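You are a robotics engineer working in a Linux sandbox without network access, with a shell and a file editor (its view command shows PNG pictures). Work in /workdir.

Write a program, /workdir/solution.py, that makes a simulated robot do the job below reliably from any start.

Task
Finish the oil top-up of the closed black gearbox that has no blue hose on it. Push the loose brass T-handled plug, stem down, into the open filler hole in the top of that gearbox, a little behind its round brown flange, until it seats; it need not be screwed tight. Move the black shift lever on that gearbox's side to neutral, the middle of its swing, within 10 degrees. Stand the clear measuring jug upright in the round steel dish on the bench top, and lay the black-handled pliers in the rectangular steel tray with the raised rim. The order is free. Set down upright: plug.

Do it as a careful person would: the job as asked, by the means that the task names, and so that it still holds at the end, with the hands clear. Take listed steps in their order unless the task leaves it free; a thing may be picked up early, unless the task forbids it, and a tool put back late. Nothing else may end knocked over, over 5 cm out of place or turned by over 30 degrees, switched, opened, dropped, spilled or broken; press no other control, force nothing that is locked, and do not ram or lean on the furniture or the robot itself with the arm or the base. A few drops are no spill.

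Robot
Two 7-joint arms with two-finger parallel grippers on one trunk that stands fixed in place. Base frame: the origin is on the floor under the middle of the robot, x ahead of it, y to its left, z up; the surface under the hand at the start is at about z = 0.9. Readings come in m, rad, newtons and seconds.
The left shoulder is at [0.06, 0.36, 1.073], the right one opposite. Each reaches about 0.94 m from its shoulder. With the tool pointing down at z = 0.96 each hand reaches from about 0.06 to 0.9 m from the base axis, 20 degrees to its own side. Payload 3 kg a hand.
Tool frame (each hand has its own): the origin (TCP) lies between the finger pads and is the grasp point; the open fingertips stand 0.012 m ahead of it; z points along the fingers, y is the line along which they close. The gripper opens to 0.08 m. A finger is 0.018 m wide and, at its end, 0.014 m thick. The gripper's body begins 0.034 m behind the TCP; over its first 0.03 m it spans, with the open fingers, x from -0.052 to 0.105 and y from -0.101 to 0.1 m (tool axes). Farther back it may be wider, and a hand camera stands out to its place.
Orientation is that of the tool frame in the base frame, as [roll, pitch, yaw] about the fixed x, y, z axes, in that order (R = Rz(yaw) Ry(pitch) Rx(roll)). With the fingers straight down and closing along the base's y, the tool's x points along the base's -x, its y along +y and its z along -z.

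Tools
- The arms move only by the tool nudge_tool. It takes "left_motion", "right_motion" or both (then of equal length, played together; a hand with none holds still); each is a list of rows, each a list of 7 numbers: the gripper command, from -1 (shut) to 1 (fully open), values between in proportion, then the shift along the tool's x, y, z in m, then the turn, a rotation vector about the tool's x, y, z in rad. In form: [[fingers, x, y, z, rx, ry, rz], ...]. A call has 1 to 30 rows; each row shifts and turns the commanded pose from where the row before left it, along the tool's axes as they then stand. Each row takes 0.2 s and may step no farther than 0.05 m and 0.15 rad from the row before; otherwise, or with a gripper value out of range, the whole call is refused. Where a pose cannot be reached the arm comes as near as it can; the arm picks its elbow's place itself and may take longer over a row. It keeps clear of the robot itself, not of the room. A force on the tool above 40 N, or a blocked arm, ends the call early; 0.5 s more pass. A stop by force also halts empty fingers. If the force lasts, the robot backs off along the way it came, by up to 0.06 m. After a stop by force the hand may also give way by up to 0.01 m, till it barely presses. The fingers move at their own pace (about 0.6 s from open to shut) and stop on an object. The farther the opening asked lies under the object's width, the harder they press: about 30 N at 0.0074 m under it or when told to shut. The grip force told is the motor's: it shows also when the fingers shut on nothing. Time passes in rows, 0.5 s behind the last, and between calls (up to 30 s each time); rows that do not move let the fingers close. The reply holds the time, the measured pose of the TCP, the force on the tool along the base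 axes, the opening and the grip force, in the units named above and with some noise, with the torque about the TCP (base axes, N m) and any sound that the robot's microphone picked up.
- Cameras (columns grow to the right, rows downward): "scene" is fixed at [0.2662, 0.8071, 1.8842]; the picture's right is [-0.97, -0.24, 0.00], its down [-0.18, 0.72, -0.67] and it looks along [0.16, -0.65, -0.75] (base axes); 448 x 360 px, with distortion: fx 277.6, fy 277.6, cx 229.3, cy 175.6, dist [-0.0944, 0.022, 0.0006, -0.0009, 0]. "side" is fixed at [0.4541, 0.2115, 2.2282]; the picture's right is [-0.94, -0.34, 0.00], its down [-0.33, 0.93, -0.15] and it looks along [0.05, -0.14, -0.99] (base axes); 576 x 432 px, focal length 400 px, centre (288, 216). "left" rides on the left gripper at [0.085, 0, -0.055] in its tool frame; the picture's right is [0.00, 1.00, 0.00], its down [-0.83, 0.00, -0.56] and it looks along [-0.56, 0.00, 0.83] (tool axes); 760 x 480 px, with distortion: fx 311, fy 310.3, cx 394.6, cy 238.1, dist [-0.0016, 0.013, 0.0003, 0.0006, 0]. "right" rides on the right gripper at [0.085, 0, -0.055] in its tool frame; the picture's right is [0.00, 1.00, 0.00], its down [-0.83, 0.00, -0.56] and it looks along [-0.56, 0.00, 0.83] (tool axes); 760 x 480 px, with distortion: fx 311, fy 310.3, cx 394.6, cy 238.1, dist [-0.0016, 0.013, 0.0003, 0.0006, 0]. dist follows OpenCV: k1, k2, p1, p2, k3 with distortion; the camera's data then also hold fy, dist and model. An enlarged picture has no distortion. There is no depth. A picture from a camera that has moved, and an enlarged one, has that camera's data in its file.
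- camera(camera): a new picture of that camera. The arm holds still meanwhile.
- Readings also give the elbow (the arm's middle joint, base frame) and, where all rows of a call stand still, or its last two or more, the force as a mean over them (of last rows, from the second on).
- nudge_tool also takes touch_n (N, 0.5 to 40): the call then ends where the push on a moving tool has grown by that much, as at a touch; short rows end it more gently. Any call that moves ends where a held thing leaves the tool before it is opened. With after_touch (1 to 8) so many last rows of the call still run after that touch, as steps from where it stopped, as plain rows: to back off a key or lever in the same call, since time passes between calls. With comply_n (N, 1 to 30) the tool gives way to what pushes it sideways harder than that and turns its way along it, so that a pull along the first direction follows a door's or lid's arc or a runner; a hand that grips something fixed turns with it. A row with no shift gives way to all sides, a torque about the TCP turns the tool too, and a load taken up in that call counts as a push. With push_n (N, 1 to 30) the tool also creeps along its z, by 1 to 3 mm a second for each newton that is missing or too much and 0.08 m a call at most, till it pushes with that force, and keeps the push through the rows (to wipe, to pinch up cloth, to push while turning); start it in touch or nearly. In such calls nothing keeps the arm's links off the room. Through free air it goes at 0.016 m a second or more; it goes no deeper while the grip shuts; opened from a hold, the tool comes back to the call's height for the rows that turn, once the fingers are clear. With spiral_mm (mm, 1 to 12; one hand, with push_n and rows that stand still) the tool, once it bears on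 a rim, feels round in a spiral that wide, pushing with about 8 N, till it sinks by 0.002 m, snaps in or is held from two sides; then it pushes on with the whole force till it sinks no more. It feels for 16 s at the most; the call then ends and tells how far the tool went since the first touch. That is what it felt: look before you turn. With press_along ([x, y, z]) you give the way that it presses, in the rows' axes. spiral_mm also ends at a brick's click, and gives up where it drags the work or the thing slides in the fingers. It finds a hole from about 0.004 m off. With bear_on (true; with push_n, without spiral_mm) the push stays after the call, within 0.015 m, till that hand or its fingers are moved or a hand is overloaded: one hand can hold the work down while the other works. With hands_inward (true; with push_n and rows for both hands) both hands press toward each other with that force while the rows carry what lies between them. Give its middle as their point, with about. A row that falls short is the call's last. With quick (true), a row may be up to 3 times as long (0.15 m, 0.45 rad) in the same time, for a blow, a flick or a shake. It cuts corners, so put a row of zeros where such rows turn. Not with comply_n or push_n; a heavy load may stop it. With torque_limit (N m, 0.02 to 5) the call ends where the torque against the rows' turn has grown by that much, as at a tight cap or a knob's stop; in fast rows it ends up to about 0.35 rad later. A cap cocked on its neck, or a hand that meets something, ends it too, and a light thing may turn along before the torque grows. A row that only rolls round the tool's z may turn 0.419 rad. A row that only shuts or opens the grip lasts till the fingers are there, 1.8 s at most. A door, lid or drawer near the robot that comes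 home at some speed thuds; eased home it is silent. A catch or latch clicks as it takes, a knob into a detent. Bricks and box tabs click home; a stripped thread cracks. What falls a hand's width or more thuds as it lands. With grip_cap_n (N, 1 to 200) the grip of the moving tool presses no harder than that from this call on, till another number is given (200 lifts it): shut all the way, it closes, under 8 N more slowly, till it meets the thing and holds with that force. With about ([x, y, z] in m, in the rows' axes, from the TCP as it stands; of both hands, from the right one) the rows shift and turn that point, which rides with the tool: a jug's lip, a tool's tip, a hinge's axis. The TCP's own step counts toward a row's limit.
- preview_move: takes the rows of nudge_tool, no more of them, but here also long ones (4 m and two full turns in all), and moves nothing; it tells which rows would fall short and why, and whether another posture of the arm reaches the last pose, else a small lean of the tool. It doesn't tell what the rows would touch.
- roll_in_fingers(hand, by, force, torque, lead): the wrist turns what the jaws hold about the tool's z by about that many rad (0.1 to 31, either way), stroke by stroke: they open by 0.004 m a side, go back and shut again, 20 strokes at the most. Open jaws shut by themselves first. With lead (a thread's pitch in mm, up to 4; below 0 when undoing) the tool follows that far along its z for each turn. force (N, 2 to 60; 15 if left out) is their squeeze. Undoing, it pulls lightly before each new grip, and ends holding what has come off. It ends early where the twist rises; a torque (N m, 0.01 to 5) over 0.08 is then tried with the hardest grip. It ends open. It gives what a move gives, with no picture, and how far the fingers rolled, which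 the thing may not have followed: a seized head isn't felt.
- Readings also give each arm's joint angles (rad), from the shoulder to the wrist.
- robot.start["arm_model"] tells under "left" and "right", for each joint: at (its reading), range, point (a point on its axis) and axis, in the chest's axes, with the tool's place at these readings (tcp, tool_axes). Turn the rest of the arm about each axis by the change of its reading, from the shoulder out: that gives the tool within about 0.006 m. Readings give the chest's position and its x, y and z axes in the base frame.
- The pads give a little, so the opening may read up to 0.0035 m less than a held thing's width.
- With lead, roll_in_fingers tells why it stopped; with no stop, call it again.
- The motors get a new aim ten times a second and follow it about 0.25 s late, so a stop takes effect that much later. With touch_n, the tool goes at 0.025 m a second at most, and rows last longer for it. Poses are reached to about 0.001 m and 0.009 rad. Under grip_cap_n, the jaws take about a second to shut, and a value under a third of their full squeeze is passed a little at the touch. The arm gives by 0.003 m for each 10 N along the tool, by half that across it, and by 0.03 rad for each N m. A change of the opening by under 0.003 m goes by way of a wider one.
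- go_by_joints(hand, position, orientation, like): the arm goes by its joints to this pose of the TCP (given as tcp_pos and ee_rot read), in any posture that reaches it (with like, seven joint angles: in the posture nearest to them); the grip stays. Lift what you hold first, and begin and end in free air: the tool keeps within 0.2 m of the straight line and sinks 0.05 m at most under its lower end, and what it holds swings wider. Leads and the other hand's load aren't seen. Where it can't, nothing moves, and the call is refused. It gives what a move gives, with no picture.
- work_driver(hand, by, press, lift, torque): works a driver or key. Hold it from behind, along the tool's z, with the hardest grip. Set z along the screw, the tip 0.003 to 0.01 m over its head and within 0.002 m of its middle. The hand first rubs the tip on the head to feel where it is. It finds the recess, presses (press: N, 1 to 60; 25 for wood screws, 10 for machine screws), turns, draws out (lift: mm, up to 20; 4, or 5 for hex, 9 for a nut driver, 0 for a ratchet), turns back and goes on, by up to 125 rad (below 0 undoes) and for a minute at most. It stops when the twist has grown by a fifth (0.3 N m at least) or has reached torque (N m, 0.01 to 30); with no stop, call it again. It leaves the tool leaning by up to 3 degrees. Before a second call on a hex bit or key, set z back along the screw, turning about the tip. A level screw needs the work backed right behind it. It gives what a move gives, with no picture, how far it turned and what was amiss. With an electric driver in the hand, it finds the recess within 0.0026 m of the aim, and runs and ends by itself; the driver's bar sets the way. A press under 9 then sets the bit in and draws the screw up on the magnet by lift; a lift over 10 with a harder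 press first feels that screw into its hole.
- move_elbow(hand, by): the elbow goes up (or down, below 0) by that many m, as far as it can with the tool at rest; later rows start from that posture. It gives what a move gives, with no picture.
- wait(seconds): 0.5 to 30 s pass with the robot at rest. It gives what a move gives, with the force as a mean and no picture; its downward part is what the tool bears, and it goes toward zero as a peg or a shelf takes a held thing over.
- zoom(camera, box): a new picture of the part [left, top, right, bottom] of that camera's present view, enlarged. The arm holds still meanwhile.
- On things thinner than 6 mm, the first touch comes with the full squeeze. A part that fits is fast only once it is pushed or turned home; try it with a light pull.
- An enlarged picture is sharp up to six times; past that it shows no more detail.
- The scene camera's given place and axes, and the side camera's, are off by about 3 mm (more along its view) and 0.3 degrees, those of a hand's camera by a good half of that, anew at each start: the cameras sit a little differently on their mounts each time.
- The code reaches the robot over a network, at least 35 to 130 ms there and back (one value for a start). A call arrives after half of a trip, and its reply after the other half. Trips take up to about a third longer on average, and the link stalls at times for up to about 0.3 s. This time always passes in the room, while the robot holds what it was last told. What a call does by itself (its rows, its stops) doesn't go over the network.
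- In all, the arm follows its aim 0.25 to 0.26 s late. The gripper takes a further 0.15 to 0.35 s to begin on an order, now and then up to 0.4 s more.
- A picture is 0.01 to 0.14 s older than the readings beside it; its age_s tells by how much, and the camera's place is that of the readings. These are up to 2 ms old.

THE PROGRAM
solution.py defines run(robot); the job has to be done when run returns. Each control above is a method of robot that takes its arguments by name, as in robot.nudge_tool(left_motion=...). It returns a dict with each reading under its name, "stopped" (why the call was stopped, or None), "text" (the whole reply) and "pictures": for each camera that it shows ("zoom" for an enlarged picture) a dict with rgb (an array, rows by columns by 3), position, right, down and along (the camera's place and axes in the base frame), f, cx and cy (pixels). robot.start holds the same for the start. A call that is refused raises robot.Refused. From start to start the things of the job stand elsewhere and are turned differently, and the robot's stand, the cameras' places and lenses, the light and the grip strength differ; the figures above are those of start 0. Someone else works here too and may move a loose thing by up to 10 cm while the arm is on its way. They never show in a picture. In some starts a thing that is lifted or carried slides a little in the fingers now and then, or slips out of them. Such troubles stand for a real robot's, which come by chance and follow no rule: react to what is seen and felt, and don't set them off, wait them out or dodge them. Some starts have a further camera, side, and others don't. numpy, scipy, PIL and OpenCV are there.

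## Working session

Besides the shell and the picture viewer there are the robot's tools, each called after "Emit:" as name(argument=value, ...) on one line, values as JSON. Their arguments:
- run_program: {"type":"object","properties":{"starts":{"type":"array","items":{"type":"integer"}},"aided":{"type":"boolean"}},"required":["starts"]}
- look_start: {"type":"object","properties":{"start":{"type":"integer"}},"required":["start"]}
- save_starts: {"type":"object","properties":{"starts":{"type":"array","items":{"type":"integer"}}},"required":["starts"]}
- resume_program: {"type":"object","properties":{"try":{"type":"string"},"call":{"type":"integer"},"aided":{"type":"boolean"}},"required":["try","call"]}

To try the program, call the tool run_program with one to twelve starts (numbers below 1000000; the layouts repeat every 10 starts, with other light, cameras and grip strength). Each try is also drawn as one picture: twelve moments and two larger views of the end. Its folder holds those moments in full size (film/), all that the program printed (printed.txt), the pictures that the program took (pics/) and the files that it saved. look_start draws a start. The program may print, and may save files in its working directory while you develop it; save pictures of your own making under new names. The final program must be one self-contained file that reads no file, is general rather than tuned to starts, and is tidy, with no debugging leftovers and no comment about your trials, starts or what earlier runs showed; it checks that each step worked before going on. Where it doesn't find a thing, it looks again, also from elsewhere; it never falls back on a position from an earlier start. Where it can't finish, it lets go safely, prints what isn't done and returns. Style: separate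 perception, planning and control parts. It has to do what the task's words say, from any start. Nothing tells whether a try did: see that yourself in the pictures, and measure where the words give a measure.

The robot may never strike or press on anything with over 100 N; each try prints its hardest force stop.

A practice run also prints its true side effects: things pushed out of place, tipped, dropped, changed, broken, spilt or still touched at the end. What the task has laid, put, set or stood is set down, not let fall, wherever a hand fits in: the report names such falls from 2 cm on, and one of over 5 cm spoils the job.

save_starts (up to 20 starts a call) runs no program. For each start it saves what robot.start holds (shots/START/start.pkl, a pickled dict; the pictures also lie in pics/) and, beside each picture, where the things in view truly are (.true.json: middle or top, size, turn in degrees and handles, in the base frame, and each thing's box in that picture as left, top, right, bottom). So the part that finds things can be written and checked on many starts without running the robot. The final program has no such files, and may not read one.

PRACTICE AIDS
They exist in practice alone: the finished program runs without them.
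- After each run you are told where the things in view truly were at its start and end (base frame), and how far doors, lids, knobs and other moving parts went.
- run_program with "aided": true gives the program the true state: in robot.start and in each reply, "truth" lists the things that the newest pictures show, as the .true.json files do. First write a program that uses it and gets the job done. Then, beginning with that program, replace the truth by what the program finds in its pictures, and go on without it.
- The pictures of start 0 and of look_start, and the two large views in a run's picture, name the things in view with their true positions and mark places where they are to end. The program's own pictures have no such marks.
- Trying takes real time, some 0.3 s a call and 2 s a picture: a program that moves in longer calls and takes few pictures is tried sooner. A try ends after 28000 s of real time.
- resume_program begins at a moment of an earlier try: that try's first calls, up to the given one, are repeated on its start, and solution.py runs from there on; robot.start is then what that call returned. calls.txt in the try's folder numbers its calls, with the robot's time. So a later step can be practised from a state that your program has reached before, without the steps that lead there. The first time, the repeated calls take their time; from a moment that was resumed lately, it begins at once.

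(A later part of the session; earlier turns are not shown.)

```bash
cd /workdir; sed -n 290,540p src/p4.py; cat dev/dbg.py dev/rim.py dev/short.py dev/only_pliers.py dev/ed.py dev/rep.sh
```

```text
        self.held = inverse(arm.pose) @ self.world[name]
        self.homes.setdefault(name, self.world[name])

    def take(self, name, planner, squeeze=200):
        """Close a hand on a thing, planning anew whenever the approach fails. False if the planner finds no way."""
        for _ in range(ATTEMPTS):
            plan = self.choose(name, planner)
            if plan is None:
                return False
            arm = self.work_with(plan.hand)
            if self.come_down(arm, name, plan.grip):
                self.close_on(arm, name, plan, squeeze)
                return True
        raise Setback(f"the fingers do not get round the {name}")

    def take_for_goal(self, name):
        """Take a thing by a grip that leads to its goal; if need be, first stand it up or bring it within reach."""
        for _ in range(ATTEMPTS):
            if self.take(name, plans_to_goal):
                return self.load.arm
            if name == "plug" and self.take(name, plans_to_stand, squeeze=4):
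                self.stand_plug_up()
            elif self.take(name, partial(plans_to_put_aside, home=self.homes.get(name, self.world[name]))):
                self.lift()
                self.set_down(self.load.plan.goal @ self.load.plan.grip.tool)
            else:
                break
        raise Setback(f"no way to take the {name}")

    def lift(self):
        arm = self.load.arm
        arm.move(backed(arm.aim, HOVER[self.load.name]), 0.012)
        self.check_hold()

    def check_hold(self):
        arm, name, plan, _ = self.load
        self.last_seen[name] = arm.pose @ self.held
        if arm.opening < plan.grip.narrowest:
            self.load = None
            raise Setback(f"the {name} slipped out of the fingers")

    # ---- putting down

    def goal_tool(self):
        """The tool's pose at which the held thing is at its goal."""
        arm, name, plan, _ = self.load
        grip = plan.grip._replace(tool=inverse(self.held))
        plans = goal_plans(self.world, name, arm.hand, grip, arm.aim, goals_for(name, self.world))
        for tool in (plan.goal @ grip.tool for plan in plans[:8]):
            if arm.can_follow([raised(tool, HOVER[name]), tool]):
                return tool
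        raise Setback(f"the {DESTINATIONS[name]} is out of reach with the {name} held this way")

    def set_down(self, tool):
        """Carry the held thing to about this pose of the tool, and lower it till it touches."""
        arm, name = self.load[:2]
        self.travel(arm, raised(tool, HOVER[name]), list(DESTINATIONS.values()))
        arm.feel_down(tool)
        self.release()

    def release(self):
        """Open the fingers, draw them back and look where the thing has come to rest. Give that view."""
        arm, name, plan, _ = self.load
        tool, self.world[name], self.load = arm.aim, arm.pose @ self.held, None
        arm.set_fingers(plan.grip.opening)
        arm.move(backed(tool, LOW_STOP[name]), 0.012)
        arm.move(high_stop(self.world, arm.hand, tool, arm.opening, [name]))
        view = arm.look_at(name, self.world[name], 0.04)
        with suppress(Setback):
            self.follow(name, view, 0.04)
        self.need(name)
        return view

    def leave_at_goal(self):
        name = self.load.name
        view = self.release()
        if name != "plug":
            self.follow(DESTINATIONS[name], view, 0.03)
        if not is_done(name, self.world):
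            raise Setback(f"the {name} did not stay at the goal")

    def let_go(self):
        """After a setback: put a held thing back where it was taken, or else straight down, and free the hands."""
        with suppress(Setback):
            if self.load:
                self.check_hold()
                self.failed_grips.append(self.load.origin)
                self.set_down(self.load.origin)
        if self.load:
            arm = self.load.arm
            with suppress(Setback):
                arm.move(raised(arm.aim, BENCH - arm.aim[2, 3]), 0.005, touch_n=3)
            with suppress(Setback):
                self.release()
        for arm in self.arms.values():
            if arm.aim[2, 3] < LOOKOUTS[0][0][2] - 0.1 or not arm.asked_opening:
                with suppress(Setback):
                    arm.set_fingers(max(arm.asked_opening, arm.opening + 0.015, 0.025))
                    arm.move(backed(arm.aim, 0.045), 0.005, touch_n=8)

    # ---- the steps

    def shift_lever(self):
        """Close the fingers on the lever from both sides, which swings it upright into neutral."""
        self.need("gearbox")
        arm = self.work_with("right")
        arm.asked_opening = 0.07
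        for _ in range(ATTEMPTS):
            gearbox = self.world["gearbox"]
            self.travel(arm, gearbox @ tool_down(LEVER_SHAFT + [0, -0.05, 0.1], math.pi / 2))
            lever, angle = lever_pose(arm.look(carry(gearbox, LEVER_SHAFT + UP * 0.015), 0.045), gearbox)
            if lever.score < SHAPES["lever"].least_score:
                self.miss("gearbox")
            if abs(angle) < math.radians(5):
                return
            shaft = make_pose(lever.pose[:3, 3], gearbox[:3, :3])
            tool = shaft @ tool_down([0, -0.002, 0.029], math.pi / 2)
            arm.move(raised(tool, 0.035), 0.02)
            arm.trim(raised(tool, 0.03))
            if not arm.move(tool, 0.005, touch_n=5):
                for opening in (0.04, 0.025, 0.0):
                    arm.set_fingers(opening, 15)
                arm.set_fingers(0.07)
            arm.move(raised(arm.aim, 0.05), 0.02)
        raise Setback("the shift lever does not go to neutral")

    def hover_over(self, vessel):
        """Carry the held thing to above its vessel, following that if it has moved. Give the tool's goal."""
        arm, name = self.load[:2]
        tool = self.goal_tool()
        for _ in range(ATTEMPTS):
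            self.travel(arm, raised(tool, HOVER[name]))
            self.follow(vessel, arm.look())
            planned, tool = tool, self.goal_tool()
            distance, angle = gap(planned, tool)
            if distance < 0.015 and angle < 0.1:
                arm.trim(raised(tool, HOVER[name]), 0.003)
                return tool
        raise Setback(f"no steady sight of the {vessel}")

    def move_into(self, name):
        """Stand the jug in the dish, or lay the pliers in the tray."""
        vessel = DESTINATIONS[name]
        self.need(vessel, name)
        arm = self.take_for_goal(name)
        self.lift()
        tool = self.hover_over(vessel)
        touched = arm.feel_down(tool)
        self.check_hold()
        if not touched or arm.pose[2, 3] > tool[2, 3] + REST_SLACK:
            self.lift()
            raise Setback(f"the {name} did not come to rest in the {vessel}")
        self.leave_at_goal()

    def stand_plug_up(self):
        """Lift the plug, held lightly by the ends of its bar, so that it swings stem down, and stand it there."""
        arm = self.load.arm
        arm.move(raised(arm.aim, 0.036), 0.004)
        arm.stay(4, grip_cap_n=1)
        self.check_hold()
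        lying = arm.pose @ self.held
        hanging = hanging_pose(arm.look_at("plug", lying, 0.02), lying)
        arm.move(raised(arm.aim, -0.03), 0.003, touch_n=1.5)
        foot = -BAR_HEIGHT * hanging[:3, 2]
        arm.move(shifted(arm.aim, [foot[0], foot[1], -0.001]), 0.002)
        bar = carry(arm.pose @ self.held, UP * BAR_HEIGHT)
        self.held = inverse(arm.pose) @ standing(*bar[:2], yaw_of(lying))
        self.release()

    def find_filler(self, arm):
        """Measure the filler hole from two heights, by the camera that also sees the held plug."""
        views = []
        for height in (HOVER["plug"], 0.03):
            self.travel(arm, raised(self.goal_tool(), height), ["gearbox"] if views else [])
            views.append(arm.look_at("filler", self.world["gearbox"]))
            self.check_hold()
            if not self.note("gearbox", [filler_pose(views, self.world["gearbox"])]):
                self.miss("gearbox")

    def is_fast(self, arm):
        """Try the held plug with a light pull. If it holds, press it home once more."""
        arm.press(push_n=1)
        fast = arm.move(raised(arm.aim, 0.005), 0.001, touch_n=4)
        if fast:
            arm.press(push_n=12)
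            arm.press(push_n=1)
        self.check_hold()
        return fast

    def push_in(self, arm):
        """Push the held plug down into the hole; if it rests on the ring, feel round for the hole."""
        self.held = plug_in_hand(arm.look_at("plug", arm.pose @ self.held, 0.005), arm.pose, self.held)
        seated = self.goal_tool()
        self.travel(arm, raised(seated, 0.025), ["gearbox"])
        if not arm.move(raised(seated, 0.012), 0.005, touch_n=4):
            arm.trim(raised(seated, 0.01), 0.0007)
        for feeling in ({}, {"spiral_mm": 4}):
            if arm.move(raised(seated, -0.01), 0.002, touch_n=4):
                arm.press(push_n=12, **feeling)
                if self.is_fast(arm):
                    return
        raise Setback("the plug did not go into the filler hole")

    def seat_plug(self):
        self.need("gearbox", "plug")
        arm = self.take_for_goal("plug")
        if not (is_done("plug", self.world) and self.is_fast(arm)):
            self.lift()
            self.find_filler(arm)
            self.push_in(arm)
        self.leave_at_goal()

    def attempt(self, thing, step):
        """Carry out a step, beginning again after each setback. Tell whether it is done."""
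        for _ in range(ATTEMPTS):
            try:
                step()
                return True
            except Setback as setback:
                print(f"{thing}: {setback}")
                self.let_go()
                self.world.pop(thing, None)
        return False


def run(robot):
    job = Job(robot)
    steps = {
        "gearbox": (job.shift_lever, "the shift lever is not in neutral"),
        "jug": (partial(job.move_into, "jug"), "the jug does not stand in the dish"),
        "pliers": (partial(job.move_into, "pliers"), "the pliers do not lie in the tray"),
        "plug": (job.seat_plug, "the plug is not seated in the filler hole"),
    }
    done = {thing: job.attempt(thing, step) for thing, (step, _) in steps.items()}
    for thing in ("jug", "pliers"):
        with suppress(Setback):
            if done[thing] and not job.has_stayed(thing):
                done[thing] = job.attempt(thing, steps[thing][0])
    for arm in job.arms.values():
        with suppress(Setback):
            job.go_to_lookout(arm)
    for thing, (_, complaint) in steps.items():
        if not done[thing]:
            print("Not done:", complaint)

# ======== debug tail
import time as _time, pickle as _pickle, traceback as _tb
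np.set_printoptions(precision=4, suppress=True, linewidth=200)
_T = {}; _S = {'t': 0, 'n': 0}; _V = []
def _log(*a):
    with open('log.txt', 'a') as f: print(f"[{_S['n']:3d} {_S['t']:5.1f}]", *a, file=f)
def _tposes(d):
    o = {}
    if 'bolted shift lever' in d: p = d['bolted shift lever']['pivot']; o['gearbox'] = o['filler'] = standing(p[0] + .006, p[1] + .1005, 0)
    if 'centre' in d.get('bolted gearbox', {}): p = d['bolted gearbox']['centre']; o['gearbox'] = o['filler'] = standing(p[0] - .069, p[1] + .0165, 0)
    if 'measuring jug' in d: t = d['measuring jug']; a = np.radians(t['yaw']); o['jug'] = standing(t['centre'][0] - .0145 * np.cos(a), t['centre'][1] - .0145 * np.sin(a), a, t['foot_top_z'][0])
    if 'top' in d.get('parts dish', {}): o['dish'] = standing(*d['parts dish']['top'][:2], 0)
    if 'top' in d.get('drying tray', {}): t = d['drying tray']; o['tray'] = standing(*t['top'][:2], np.radians(t['yaw']))
    if 'circlip pliers' in d: t = d['circlip pliers']; o['pliers'] = standing(*t['centre'][:2], np.radians(t['yaw']), t['foot_top_z'][0] + .002) @ inverse(standing(.572, .369, -np.pi / 2)) @ standing(0.5585, 0.378, np.radians(83.6))
    if 'oil filler plug' in d: t = d['oil filler plug']; o['plug'] = standing(*t['centre'][:2], np.radians(t['yaw']), t['foot_top_z'][0])
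    return o
def _ps(name, P):
    s = f"{name} ({P[0,3]:.4f},{P[1,3]:.4f},{P[2,3]:.4f}) y{np.degrees(yaw_of(P)):.0f} t{np.degrees(tilt_of(P)):.0f}"
    T = _tposes(_T).get(name)
    if T is not None: s += f" err{np.round(1e3*(P[:3,3]-T[:3,3]),1)} {np.degrees(wrap(yaw_of(P)-yaw_of(T), np.pi if name in('tray','plug') else 2*np.pi)):.0f}"
    return s
class _Robot:
    def __init__(s, r):
        s._r = r; s.Refused = r.Refused; s.start = dict(r.start)
        if 'left_tcp_pos' not in s.start or 'left' not in s.start.get('pictures', {}) or 'right' not in s.start['pictures']:
            s.start = dict(r.wait(seconds=0.5)); s.start['pictures'] = {h: r.camera(camera=h)['pictures'][h] for h in SIDES}
        s._note(s.start)
    def _note(s, r):
        for x in r.get('truth') or []: _T.setdefault(x['name'], {}).update(x)
        _S['t'] = r.get('t', _S['t'])
    def __getattr__(s, k):
        f = getattr(s._r, k)
        def g(**a):
            r = f(**a); _S['n'] += 1; s._note(r)
            if k == 'nudge_tool':
                h = 'left' if 'left_motion' in a else 'right'; o = {x: y for x, y in a.items() if 'motion' not in x}
                hs = [l for l in r['text'].split('\n') if 'heard' in l or 'short' in l or 'felt' in l or 'spiral' in l]
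                _log('   mv', h[0], len(a[h + '_motion']), o or '', np.array(r[h + '_tcp_pos']), 'w', r[h + '_gripper_width'], 'j7', r[h + '_joint angles'][6], ('STOP ' + (r['stopped'][:110] if 'as was asked' not in r['stopped'] else 'touch')) if r['stopped'] else '', str(hs)[:250] if hs else '')
            if k == 'preview_move' and r['text'] != 'every row is in reach': _log('preview', r['text'][:400].replace('\n', ' | '))
            return r
        return g
def _wrapf(name, after):
    f = globals()[name]
    def g(*a, **k):
        t = _time.process_time(); r = f(*a, **k); after(r, _time.process_time() - t, *a, **k); return r
    globals()[name] = g
_look = Arm.look
def _lk(s, *a):
    v = _look(s, *a); v.n = _S['n']
    ok, j = cv2.imencode('.png', v.rgb)
    with open('views.pkl', 'ab') as f: _pickle.dump(dict(n=v.n, hand=s.hand, png=j, f=v.f, cx=v.middle[0], cy=v.middle[1], position=v.eye, right=v.axes[0], down=v.axes[1], along=v.axes[2], tool=s.pose, opening=s.opening, free=np.packbits(v.free > .5), truth=_pickle.loads(_pickle.dumps(_T)), world=dict(_S['job'].world), held=_S['job'].held), f)
    return v
Arm.look = _lk
_ji = Job.__init__
def _init(s, r): _S['job'] = s; _ji(s, r)
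Job.__init__ = _init
_S['deep'] = 0
_sg = sightings
def sightings(name, views, *a):
    _S['deep'] += 1; t = _time.process_time(); r = _sg(name, views, *a); _S['deep'] -= 1
    _log('sight', len(views), [round(x.score, 2) for x in r[:5]], _ps(name, r[0].pose) if r else name, f'{_time.process_time()-t:.1f}s'); return r
_wrapf('fit', lambda r, t, name, views, *a, **k: _S['deep'] or _log('  fit', [v.n for v in views], f'{r.score:.2f}', _ps(name, r.pose)))
_wrapf('lever_pose', lambda r, t, *a: _log('lever', f'{r[0].score:.2f}', round(np.degrees(r[1]), 1), 'true', _T.get('bolted shift lever', {}).get('now')))
_wrapf('plug_in_hand', lambda r, t, v, tool, held: _log('held', 'same' if gap(r, held)[1] < 1e-6 else 'SLID', _ps('plug', tool @ r), np.round(1e3 * held[:3, 3], 1), '->', np.round(1e3 * r[:3, 3], 1), 'true tilt', _T.get('oil filler plug', {}).get('tilt')))
_wrapf('hanging_pose', lambda r, t, *a: _log('hanging', _ps('plug', r)))
for _n in ('plans_to_goal', 'plans_to_stand', 'plans_to_put_aside'): _wrapf(_n, lambda r, t, w, name, *a, _n=_n, **k: (a and a[0] is not _S['job'].failed_grips) or _log(_n, name, len(r), [(p.hand[0], round(float(p.cost), 2), int(np.degrees(heading(p.hand, w[name] @ p.grip.tool)[0]))) for p in r[:4]], f'{t:.1f}s'))
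_print = print
def print(*a, **k):
    if 'file' not in k: _log('PRINT', *a)
    _print(*a, **k)
_run = run
def run(robot):
    try: _run(_Robot(robot))
    except Exception: _log(_tb.format_exc()); _print(_tb.format_exc()[-600:])
_pi = Job.is_fast
def _probe(s, arm):
    P = arm.pose @ s.held; r = _pi(s, arm); _log('CAL', r, arm.hand, _ps('plug', P), 'vs hole', np.round(1e3 * (P[:3, 3] - s.world['gearbox'][:3, 3] - UP * HOLE_FLOOR), 1)); return r
Job.is_fast = _probe
# dev: set the pliers across the tray's rim in several ways and practise taking them from there
def run(robot):
    try:
        job = Job(_Robot(robot)); rng = np.random.default_rng(int(1e4 * robot.start['left_tcp_pos'][0]))
        job.need('tray', 'pliers')
        for k in range(5):
            try:
                job.need('tray', 'pliers')
                arm = job.take_for_goal('pliers'); job.lift()
                for _ in range(500):
                    T = job.world['tray']; s = rng.choice([-1, 1])
                    p = (s * .116, rng.uniform(-.08, .08)) if rng.random() < .5 else (rng.uniform(-.11, .11), s * .086)
                    p = carry(T, [*p, 0]); P = standing(*p[:2], rng.uniform(-3.14, 3.14), BENCH + .018) @ standing(rng.uniform(-.05, .06), rng.uniform(-.02, .02), 0, 0)
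                    B = carry_balls(P, LOAD_BALLS['pliers'])
                    if B[:, 0].min() < .28 or B[:, 0].max() > .53 or distance_to(job.world, ['plug', 'gearbox'], B) < .05: continue
                    tool = P @ inverse(job.held)
                    if pose_cost(without(job.world, 'pliers'), arm.hand, tool, raised(tool, .05), .024, ['tray']) < 5 and arm.can_follow([raised(tool, .05), tool]): break
                job.set_down(tool)
            except Setback as e:
                print('setup', e); job.let_go()
            job.world.pop('pliers', None); job.look_out(0)
            _log('LIES', k, _T['circlip pliers'])
            print('round', k, 'tilt', _T['circlip pliers'].get('tilt'), job.attempt("pliers", partial(job.move_into, "pliers")))
    except Exception: _log(_tb.format_exc()); _print(_tb.format_exc()[-600:])
_wrapf('is_at', lambda r, t, name, view, pose: _log('is_at', r, view.n, _ps(name, pose)))
ATTEMPTS = 4
# dev: only the pliers' step
def run(robot):
    try:
        job = Job(_Robot(robot)); job.let_go(); job.attempt("pliers", partial(job.move_into, "pliers"))
    except Exception: _log(_tb.format_exc()); _print(_tb.format_exc()[-600:])
_wrapf('is_at', lambda r, t, name, view, pose: _log('is_at', r, view.n, _ps(name, pose)))
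def _f(f): return '/workdir/'+(f'src/{f}.py' if len(f)==2 else f)
def sub(f,a,b):
    f=_f(f); s=open(f).read(); assert s.count(a)==1,(f,a,s.count(a)); open(f,'w').write(s.replace(a,b))
def span(f,a,b,new):
    f=_f(f); s=open(f).read(); i=s.index(a); j=s.index(b,i) if b else len(s); open(f,'w').write(s[:i]+new+s[j:])
#!/bin/bash
# short report of a batch
cd /workdir; for d in runs/$1_*; do echo "== $d $(tail -1 $d/log.txt | cut -c1-11)"; grep "DROP\|LIES\|PRINT\|plans_to_stand plug [1-9]\|plans_to_put\|SLID\|CAL\|hanging\|STOP stopped\|preview\|Traceback\|Error" $d/log.txt | cut -c1-${2:-150} | head -${3:-14}; done
```

```bash
cd /workdir; cat dev/t7.py; echo ------; cat dev/t8.py; echo -----; cat dev/t27.py; echo ----; cat dev/off.py; nproc
```

```text
from off import *
for s in range(10):
    W=tposes(shot_truth(s)); o=[]
    for n in ('jug','pliers','plug'):
        t=time.time(); P=plans_to_goal(W,n,[]); p=P[0]; a=W[n]@p.grip.tool; b=p.goal@p.grip.tool
        oth={k:v for k,v in W.items() if k!=n}
        w=route(oth,p.hand,backed(a,HOVER[n]),raised(b,HOVER[n]),0.01,(),carry_balls(inverse(p.grip.tool),LOAD_BALLS[n]))
        o.append(f"{n} {len(P)} {p.hand[0]} c{p.cost:.1f} {np.degrees(heading(p.hand,a)[0]):.0f}>{np.degrees(heading(p.hand,b)[0]):.0f} g{np.degrees(yaw_of(p.goal)):.0f} clr{clearance(W,p.hand,a,p.grip.opening,[n])*1e3:.0f} w{w and len(w)} {time.time()-t:.1f}s")
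    print(s,' | '.join(o))
------
from off import *
from collections import Counter
rng=np.random.default_rng(1); C=Counter()
def pts(n,P):
    return np.vstack([carry(P,np.array([(x,y,z) for x in np.linspace(lo[0],hi[0],7) for y in np.linspace(lo[1],hi[1],7) for z in (lo[2]+.002,hi[2])])) for lo,hi in BOXES[n]])
def ok(W,n):
    p=pts(n,W[n]); return distance_to(W,[k for k in W if k!=n],np.column_stack([p,np.zeros(len(p))]))>0.012 and p[:,0].min()>0.18
t0=time.time(); N=0
while time.time()-t0<450:
    gx=rng.choice([.567,.617]); gy=rng.choice([-.154,-.104,-.054,-.004,.046,.096,.146])
    W=dict(gearbox=standing(gx,gy,0),plug=standing(gx-.177,gy+.104,np.pi/2),pliers=standing(gx-.058,gy+.332,np.radians(83.6)))
    W['jug']=standing(gx+rng.uniform(-.31,-.15),gy+rng.uniform(-.31,-.06),rng.uniform(-3.14,3.14))
    W['dish']=standing(gx+rng.uniform(-.05,.07),gy+rng.uniform(-.42,-.27),0)
    W['tray']=standing(gx+rng.uniform(-.26,-.17),gy+rng.uniform(.22,.55),rng.uniform(-3.14,3.14))
    if not all(ok(W,n) for n in W if n!='gearbox'): continue
    m=rng.choice(['none','jug','pliers','plug','dish','tray'])
    if m!='none':
        a=rng.uniform(0,6.28); W[m]=shifted(W[m],rng.uniform(.04,.1)*np.array([np.cos(a),np.sin(a),0]))@standing(0,0,rng.uniform(-.5,.5),0)
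        if not ok(W,m): continue
    N+=1
    for n in ('jug','pliers','plug'):
        P=plans_to_goal(W,n,[])
        if P:
            p=P[0]; a=W[n]@p.grip.tool; b=p.goal@p.grip.tool
            w=route(without(W,n),p.hand,backed(a,HOVER[n]),raised(b,HOVER[n]),0.01,(),carry_balls(inverse(p.grip.tool),LOAD_BALLS[n]))
            r='ok' if w is not None else 'noroute'; 
        else: r='aside' if plans_to_put_aside(W,n,[],W[n]) else 'none'
        C[n,r]+=1
        if r in('none','noroute'): print(n,r,m,'g',gx,gy,W[n][:2,3].round(2),int(np.degrees(yaw_of(W[n]))),W[DESTINATIONS[n]][:2,3].round(2),flush=True)
        if P: W[n]=P[0].goal
print(N,sorted(C.items()))
-----
# leaning pliers: far search and close looks, offline
from off import *
import re
for run in sys.argv[1:]:
    V=views_of(run); L=open(glob.glob(f'/workdir/runs/{run}*/log.txt')[0]).read().split('\n')
    for l in L:
        if ' LIES ' not in l: continue
        n=int(l[1:4]); 
        if run=='033_start0' and n>60: break
        t=eval(l[l.index('{'):]); vs=[mk(V[n-1]),mk(V[n])]; T=vs[1].T['pliers']; W={'tray':V[n]['world']['tray']}
        t0=time.time(); a=sightings('pliers',vs,W,BENCH_MIDDLE,BENCH_REACH)[:4]; b=sightings('pliers',vs,W,T[:2,3]+.02,(.12,.12))[:2]
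        s=lambda f:f"{f.score:.2f}{'*' if way_gone('pliers',f.pose,T)<.03 and abs(wrap(yaw_of(f.pose)-yaw_of(T)))<.3 else ' '}t{np.degrees(tilt_of(f.pose)):.0f}"
        print(run,n,'true tilt',t['tilt'],'z',t['centre'][2],'| all',[s(f) for f in a],'near',[s(f) for f in b],f'{time.time()-t0:.1f}s')
        out=[]
        for m in range(n+1,n+14):
            if m in V and V[m]['world'].get('tray') is not None:
                v=mk(V[m]); px=v.project(middle_of('pliers',T))
                if v.depth(T[:3,3])>0.1 and np.abs(px-[380,240]).max()<150 and np.linalg.norm(np.array(V[m]['truth']['circlip pliers']['centre'])-t['centre'])<.003:
                    G0=standing(*T[:2,3]+.005,yaw_of(T)+.05); f=find_near('pliers',v,W,G0,.015)
                    out.append(f"{m}(d{v.depth(T[:3,3]):.2f}) {s(f)} z{middle_of('pliers',f.pose)[2]:.3f} e{np.round(1e3*(f.pose-T)[:2,3])}")
        print('     ',' | '.join(out),flush=True)
----
import sys,json,glob,pickle,time,cv2,numpy as np
np.set_printoptions(precision=4,suppress=True,linewidth=170)
def load_src(parts=('p0','p1','p2','p3','p4')):
    g={}
    exec(compile(''.join(open(f'/workdir/src/{p}.py').read() for p in parts),'sol','exec'),g); return g
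G=load_src(); globals().update({k:v for k,v in G.items() if not k.startswith('__')})
def tool_of(c):
    r,d,a=[np.array(c[k]) for k in('right','down','along')]
    y=r; z=-0.563*d+0.8264*a; x=-0.8264*d-0.563*a
    return make_pose(np.array(c['position'])-0.085*x+0.055*z,np.column_stack([x,y,z]))
def vw(c,w=0.08): return View(c,tool_of(c),w)
def png(path,w=0.08):
    c=json.load(open(path[:-4]+'.json')); c['rgb']=cv2.imread(path)[...,::-1]; return vw(c,w)
def tdict(lists):
    d={}
    for t in lists:
        for x in t: d.setdefault(x['name'],{}).update(x)
    return d
def shot_truth(s):
    L=[]
    for f in glob.glob(f'/workdir/shots/{s}/pics/*.true.json'):
        t=json.load(open(f)); L.append(t if isinstance(t,list) else t.get('things',t))
    return tdict(L)
def tposes(d):
    o={}
    if 'bolted shift lever' in d: p=d['bolted shift lever']['pivot']; o['gearbox']=standing(p[0]+.006,p[1]+.1005,0)
    if 'centre' in d.get('bolted gearbox', {}): p = d['bolted gearbox']['centre']; o['gearbox'] = standing(p[0] - .069, p[1] + .0165, 0)
    if 'measuring jug' in d: t=d['measuring jug']; a=np.radians(t['yaw']); o['jug']=standing(t['centre'][0]-.0145*np.cos(a),t['centre'][1]-.0145*np.sin(a),a,t['foot_top_z'][0])
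    if 'parts dish' in d and 'top' in d['parts dish']: o['dish']=standing(*d['parts dish']['top'][:2],0)
    if 'drying tray' in d and 'top' in d['drying tray']: t=d['drying tray']; o['tray']=standing(*t['top'][:2],np.radians(t['yaw']))
    if 'circlip pliers' in d: t=d['circlip pliers']; o['pliers']=standing(*t['centre'][:2],np.radians(t['yaw']),t['foot_top_z'][0]+.002)@inverse(standing(.572,.369,-np.pi/2))@standing(0.5585,0.378,np.radians(83.6))
    if 'oil filler plug' in d: t=d['oil filler plug']; o['plug']=standing(*t['centre'][:2],np.radians(t['yaw']),t['foot_top_z'][0])
    return o
def draw(view,items,gamma=0.7):
    im=(255*(view.rgb[...,::-1]/255.)**gamma).astype(np.uint8).copy()
    im[view.free<0.5]=(im[view.free<0.5]*0.6+np.array([60,0,0])).astype(np.uint8)
    for edges,pose in items:
        for u,v in view.project(carry(pose,edges[:,:3])):
            if abs(u)<5000 and abs(v)<5000: cv2.circle(im,(int(u*16),int(v*16)),14,(0,255,0),-1,cv2.LINE_AA,4)
    return im
def montage(ims,cols,out='/workdir/v/a.png',scale=1):
    ims=[np.pad(i[:480,:760],((0,480-min(480,i.shape[0])),(0,760-min(760,i.shape[1])),(0,0))) for i in ims]
    while len(ims)%cols: ims.append(np.zeros_like(ims[0]))
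    im=np.vstack([np.hstack(ims[i:i+cols]) for i in range(0,len(ims),cols)])
    cv2.imwrite(out,cv2.resize(im,None,fx=scale,fy=scale,interpolation=cv2.INTER_AREA))
def views_of(run):
    out={}
    with open(glob.glob(f'/workdir/runs/{run}*/views.pkl')[0] if not run.startswith('/') else run,'rb') as f:
        while True:
            try: d=pickle.load(f)
            except EOFError: break
            out[d['n']]=d
    return out
def mk(d):
    c=dict(d,rgb=cv2.imdecode(d['png'],1)); v=View(c,d['tool'],d['opening'])
    v.free*=np.unpackbits(d['free'])[:v.free.size].reshape(v.free.shape); v.d=d; v.T=tposes(d['truth']); v.n=d['n']; return v
def draw_plug(v,P,gamma=0.7,crop=0.035):
    im=(255*(v.rgb[...,::-1]/255.)**gamma).astype(np.uint8).copy()
    m=carry(P,PLUG_MIDDLE); c=v.project(m); s=240/(crop*v.f/v.depth(m))
    A=np.array([[s,0,380-s*c[0]],[0,s,240-s*c[1]]]); im=cv2.warpAffine(im,A,(760,480),flags=cv2.INTER_CUBIC)
    for part in G['PLUG_PARTS']:
        px=(v.project(carry(P,part))-c)*s+[380,240]
        cv2.polylines(im,[cv2.convexHull((px*16).astype(np.int32))],True,(0,255,0),1,cv2.LINE_AA,4)
    cv2.putText(im,str(getattr(v,'n','')),(140,20),0,0.7,(0,255,255),2)
    return im
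def fit_views(run,name):
    L=[l for l in open(glob.glob(f'/workdir/runs/{run}*/log.txt')[0]) if ' fit [' in l and f' {name} ' in l]
    return sorted({int(l.split('fit [')[1].split(']')[0].split(',')[-1]) for l in L})
2
```

View /workdir/start0/pics/000_side.png

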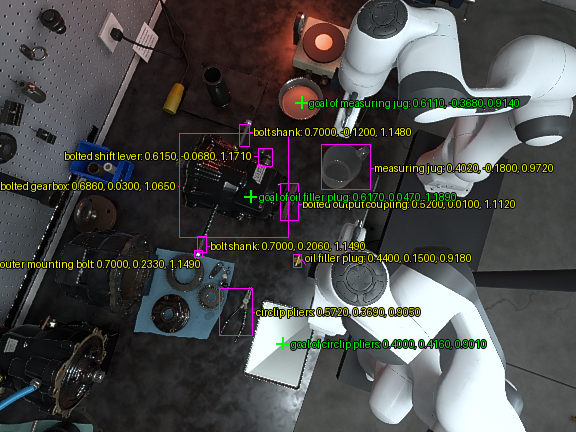

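```bash
cd /workdir/dev; sed 's/<450/<240/; s/if r in(.none.,.noroute.)/if r!="ok"/' t8.py > t8b.py; python t8b.py 2>&1 | tail -40
```

```text
plug aside plug g 0.567 0.146 [0.42 0.23] 78 [0.57 0.15]
plug aside plug g 0.567 0.096 [0.37 0.1 ] 74 [0.57 0.1 ]
plug aside plug g 0.567 -0.054 [ 0.42 -0.04] 103 [ 0.57 -0.05]
plug aside plug g 0.567 -0.104 [ 0.41 -0.09] 78 [ 0.57 -0.1 ]
plug aside plug g 0.567 -0.104 [ 0.44 -0.06] 78 [ 0.57 -0.1 ]
plug aside plug g 0.617 -0.104 [ 0.45 -0.08] 106 [ 0.62 -0.1 ]
plug aside plug g 0.617 -0.154 [ 0.45 -0.14] 71 [ 0.62 -0.15]
plug aside plug g 0.567 -0.104 [ 0.44 -0.07] 88 [ 0.57 -0.1 ]
plug aside plug g 0.567 0.046 [0.42 0.09] 89 [0.57 0.05]
plug aside plug g 0.567 -0.154 [ 0.37 -0.14] 80 [ 0.57 -0.15]
plug none plug g 0.617 0.046 [0.52 0.1 ] 70 [0.62 0.05]
jug noroute dish g 0.567 0.096 [0.3  0.02] -80 [ 0.71 -0.15]
plug aside plug g 0.617 -0.104 [0.53 0.02] 86 [ 0.62 -0.1 ]
plug aside plug g 0.567 -0.154 [ 0.42 -0.1 ] 110 [ 0.57 -0.15]
plug aside plug g 0.567 -0.054 [ 0.38 -0.03] 88 [ 0.57 -0.05]
plug aside plug g 0.567 0.046 [0.42 0.08] 69 [0.57 0.05]
plug aside plug g 0.617 -0.154 [ 0.45 -0.12] 66 [ 0.62 -0.15]
plug aside plug g 0.567 -0.154 [ 0.42 -0.12] 99 [ 0.57 -0.15]
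plug aside plug g 0.617 -0.054 [0.46 0.01] 78 [ 0.62 -0.05]
plug aside plug g 0.617 -0.054 [ 0.46 -0.02] 101 [ 0.62 -0.05]
jug noroute dish g 0.617 -0.004 [ 0.39 -0.23] 94 [ 0.74 -0.25]
plug aside plug g 0.617 -0.154 [ 0.46 -0.12] 78 [ 0.62 -0.15]
plug aside plug g 0.617 0.146 [0.47 0.16] 92 [0.62 0.15]
plug aside plug g 0.567 0.096 [0.45 0.14] 92 [0.57 0.1 ]
plug aside plug g 0.567 -0.004 [0.39 0.  ] 94 [ 0.57 -0.  ]
plug aside plug g 0.567 0.146 [0.38 0.19] 68 [0.57 0.15]
plug aside plug g 0.567 0.046 [0.41 0.1 ] 70 [0.57 0.05]
plug aside plug g 0.567 0.046 [0.43 0.12] 80 [0.57 0.05]
plug aside plug g 0.567 -0.004 [0.36 0.02] 88 [ 0.57 -0.  ]
plug aside plug g 0.617 0.046 [0.53 0.13] 112 [0.62 0.05]
plug aside plug g 0.567 0.046 [0.46 0.08] 112 [0.57 0.05]
plug aside plug g 0.617 -0.154 [ 0.52 -0.08] 81 [ 0.62 -0.15]
plug aside plug g 0.567 -0.154 [ 0.39 -0.12] 66 [ 0.57 -0.15]
plug aside plug g 0.567 0.096 [0.43 0.13] 113 [0.57 0.1 ]
plug aside plug g 0.617 -0.004 [0.45 0.04] 102 [ 0.62 -0.  ]
plug aside plug g 0.617 -0.154 [ 0.51 -0.07] 71 [ 0.62 -0.15]
552 [(('jug', 'noroute'), 2), (('jug', 'ok'), 550), (('pliers', 'ok'), 552), (('plug', 'aside'), 33), (('plug', 'none'), 1), (('plug', 'ok'), 518)]
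```

```bash
cd /workdir; ls runs/030_start118 runs/033_start3; cat runs/030_start118/printed.txt | head -30; cat runs/030_start111/printed.txt | head -20; grep -h "LIES\|PRINT" runs/033_start3/log.txt runs/033_start8/log.txt | cut -c1-220
```

```text
runs/030_start118:
calls.txt
film
film.png
pics
printed.txt
solution.py

runs/033_start3:
calls.txt
film
film.png
log.txt
pics
printed.txt
solution.py
views.pkl
plug: stopped in row 10 (left hand): the held thing left the tool; the commanded pose is now the measured one
plug: stopped in row 10 (left hand): the held thing left the tool; the commanded pose is now the measured one
pliers: stopped in row 13 (left hand): the held thing left the tool; the commanded pose is now the measured one
pliers: no way to take the pliers
pliers: no way to take the pliers
pliers: no way to take the pliers
pliers: no way to take the pliers
pliers: no way to take the pliers
pliers: no way to take the pliers
pliers: no way to take the pliers
Not done: the pliers do not lie in the tray
[ 40  61.8] LIES 0 {'name': 'circlip pliers', 'centre': [0.409, 0.335, 0.919], 'size': [0.18, 0.054, 0.014], 'yaw': -47.0, 'tilt': 10, 'foot_top_z': [0.897, 0.941]}
[ 83 111.1] PRINT round 0 tilt 10 True
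[108 145.4] LIES 1 {'name': 'circlip pliers', 'centre': [0.383, 0.343, 0.906], 'size': [0.18, 0.054, 0.014], 'yaw': 21.0, 'tilt': 27, 'foot_top_z': [0.876, 0.937]}
[127 167.3] PRINT pliers: the fingers did not close on the pliers
[159 209.5] PRINT pliers: the fingers did not close on the pliers
[198 259.1] PRINT round 1 tilt 27 True
[222 290.2] LIES 2 {'name': 'circlip pliers', 'centre': [0.366, 0.159, 0.925], 'size': [0.18, 0.054, 0.014], 'yaw': -8.0, 'tilt': 12, 'foot_top_z': [0.898, 0.951]}
[241 311.1] PRINT pliers: stopped in row 3 (left hand): the held thing left the tool; the commanded pose is now the measured one
[277 354.8] PRINT round 2 tilt 12 True
[302 387.8] LIES 3 {'name': 'circlip pliers', 'centre': [0.346, 0.263, 0.923], 'size': [0.18, 0.054, 0.014], 'yaw': -115.0, 'tilt': 0, 'foot_top_z': [0.916, 0.931]}
[333 425.9] PRINT round 3 tilt 0 True
[357 458.3] LIES 4 {'name': 'circlip pliers', 'centre': [0.419, 0.323, 0.922], 'size': [0.18, 0.054, 0.014], 'yaw': -101.0, 'tilt': 11, 'foot_top_z': [0.898, 0.946]}
[382 480.1] PRINT pliers: no way to take the pliers
[426 540.1] PRINT round 4 tilt 11 True
[ 43  63.6] LIES 0 {'name': 'circlip pliers', 'centre': [0.451, 0.522, 0.922], 'size': [0.18, 0.054, 0.014], 'yaw': -105.0, 'tilt': 12, 'foot_top_z': [0.897, 0.948]}
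[ 76 105.3] PRINT pliers: no way to take the pliers
[141 192.1] PRINT round 0 tilt 12 True
[151 203.0] PRINT setup the fingers did not close on the pliers
[158 213.3] LIES 1 {'name': 'circlip pliers', 'centre': [0.317, 0.456, 0.909], 'size': [0.18, 0.054, 0.014], 'yaw': 177.0, 'tilt': 0, 'foot_top_z': [0.902, 0.916]}
[186 245.1] PRINT round 1 tilt 0 True
[211 279.7] LIES 2 {'name': 'circlip pliers', 'centre': [0.42, 0.586, 0.917], 'size': [0.18, 0.054, 0.014], 'yaw': -84.0, 'tilt': 8, 'foot_top_z': [0.897, 0.937]}
[242 317.8] PRINT round 2 tilt 8 True
[268 353.7] LIES 3 {'name': 'circlip pliers', 'centre': [0.422, 0.489, 0.918], 'size': [0.18, 0.054, 0.014], 'yaw': 71.0, 'tilt': 15, 'foot_top_z': [0.901, 0.936]}
[297 390.5] PRINT round 3 tilt 15 True
[322 421.4] LIES 4 {'name': 'circlip pliers', 'centre': [0.427, 0.509, 0.923], 'size': [0.18, 0.054, 0.014], 'yaw': -134.0, 'tilt': 0, 'foot_top_z': [0.916, 0.93]}
[350 453.9] PRINT round 4 tilt 0 True
```

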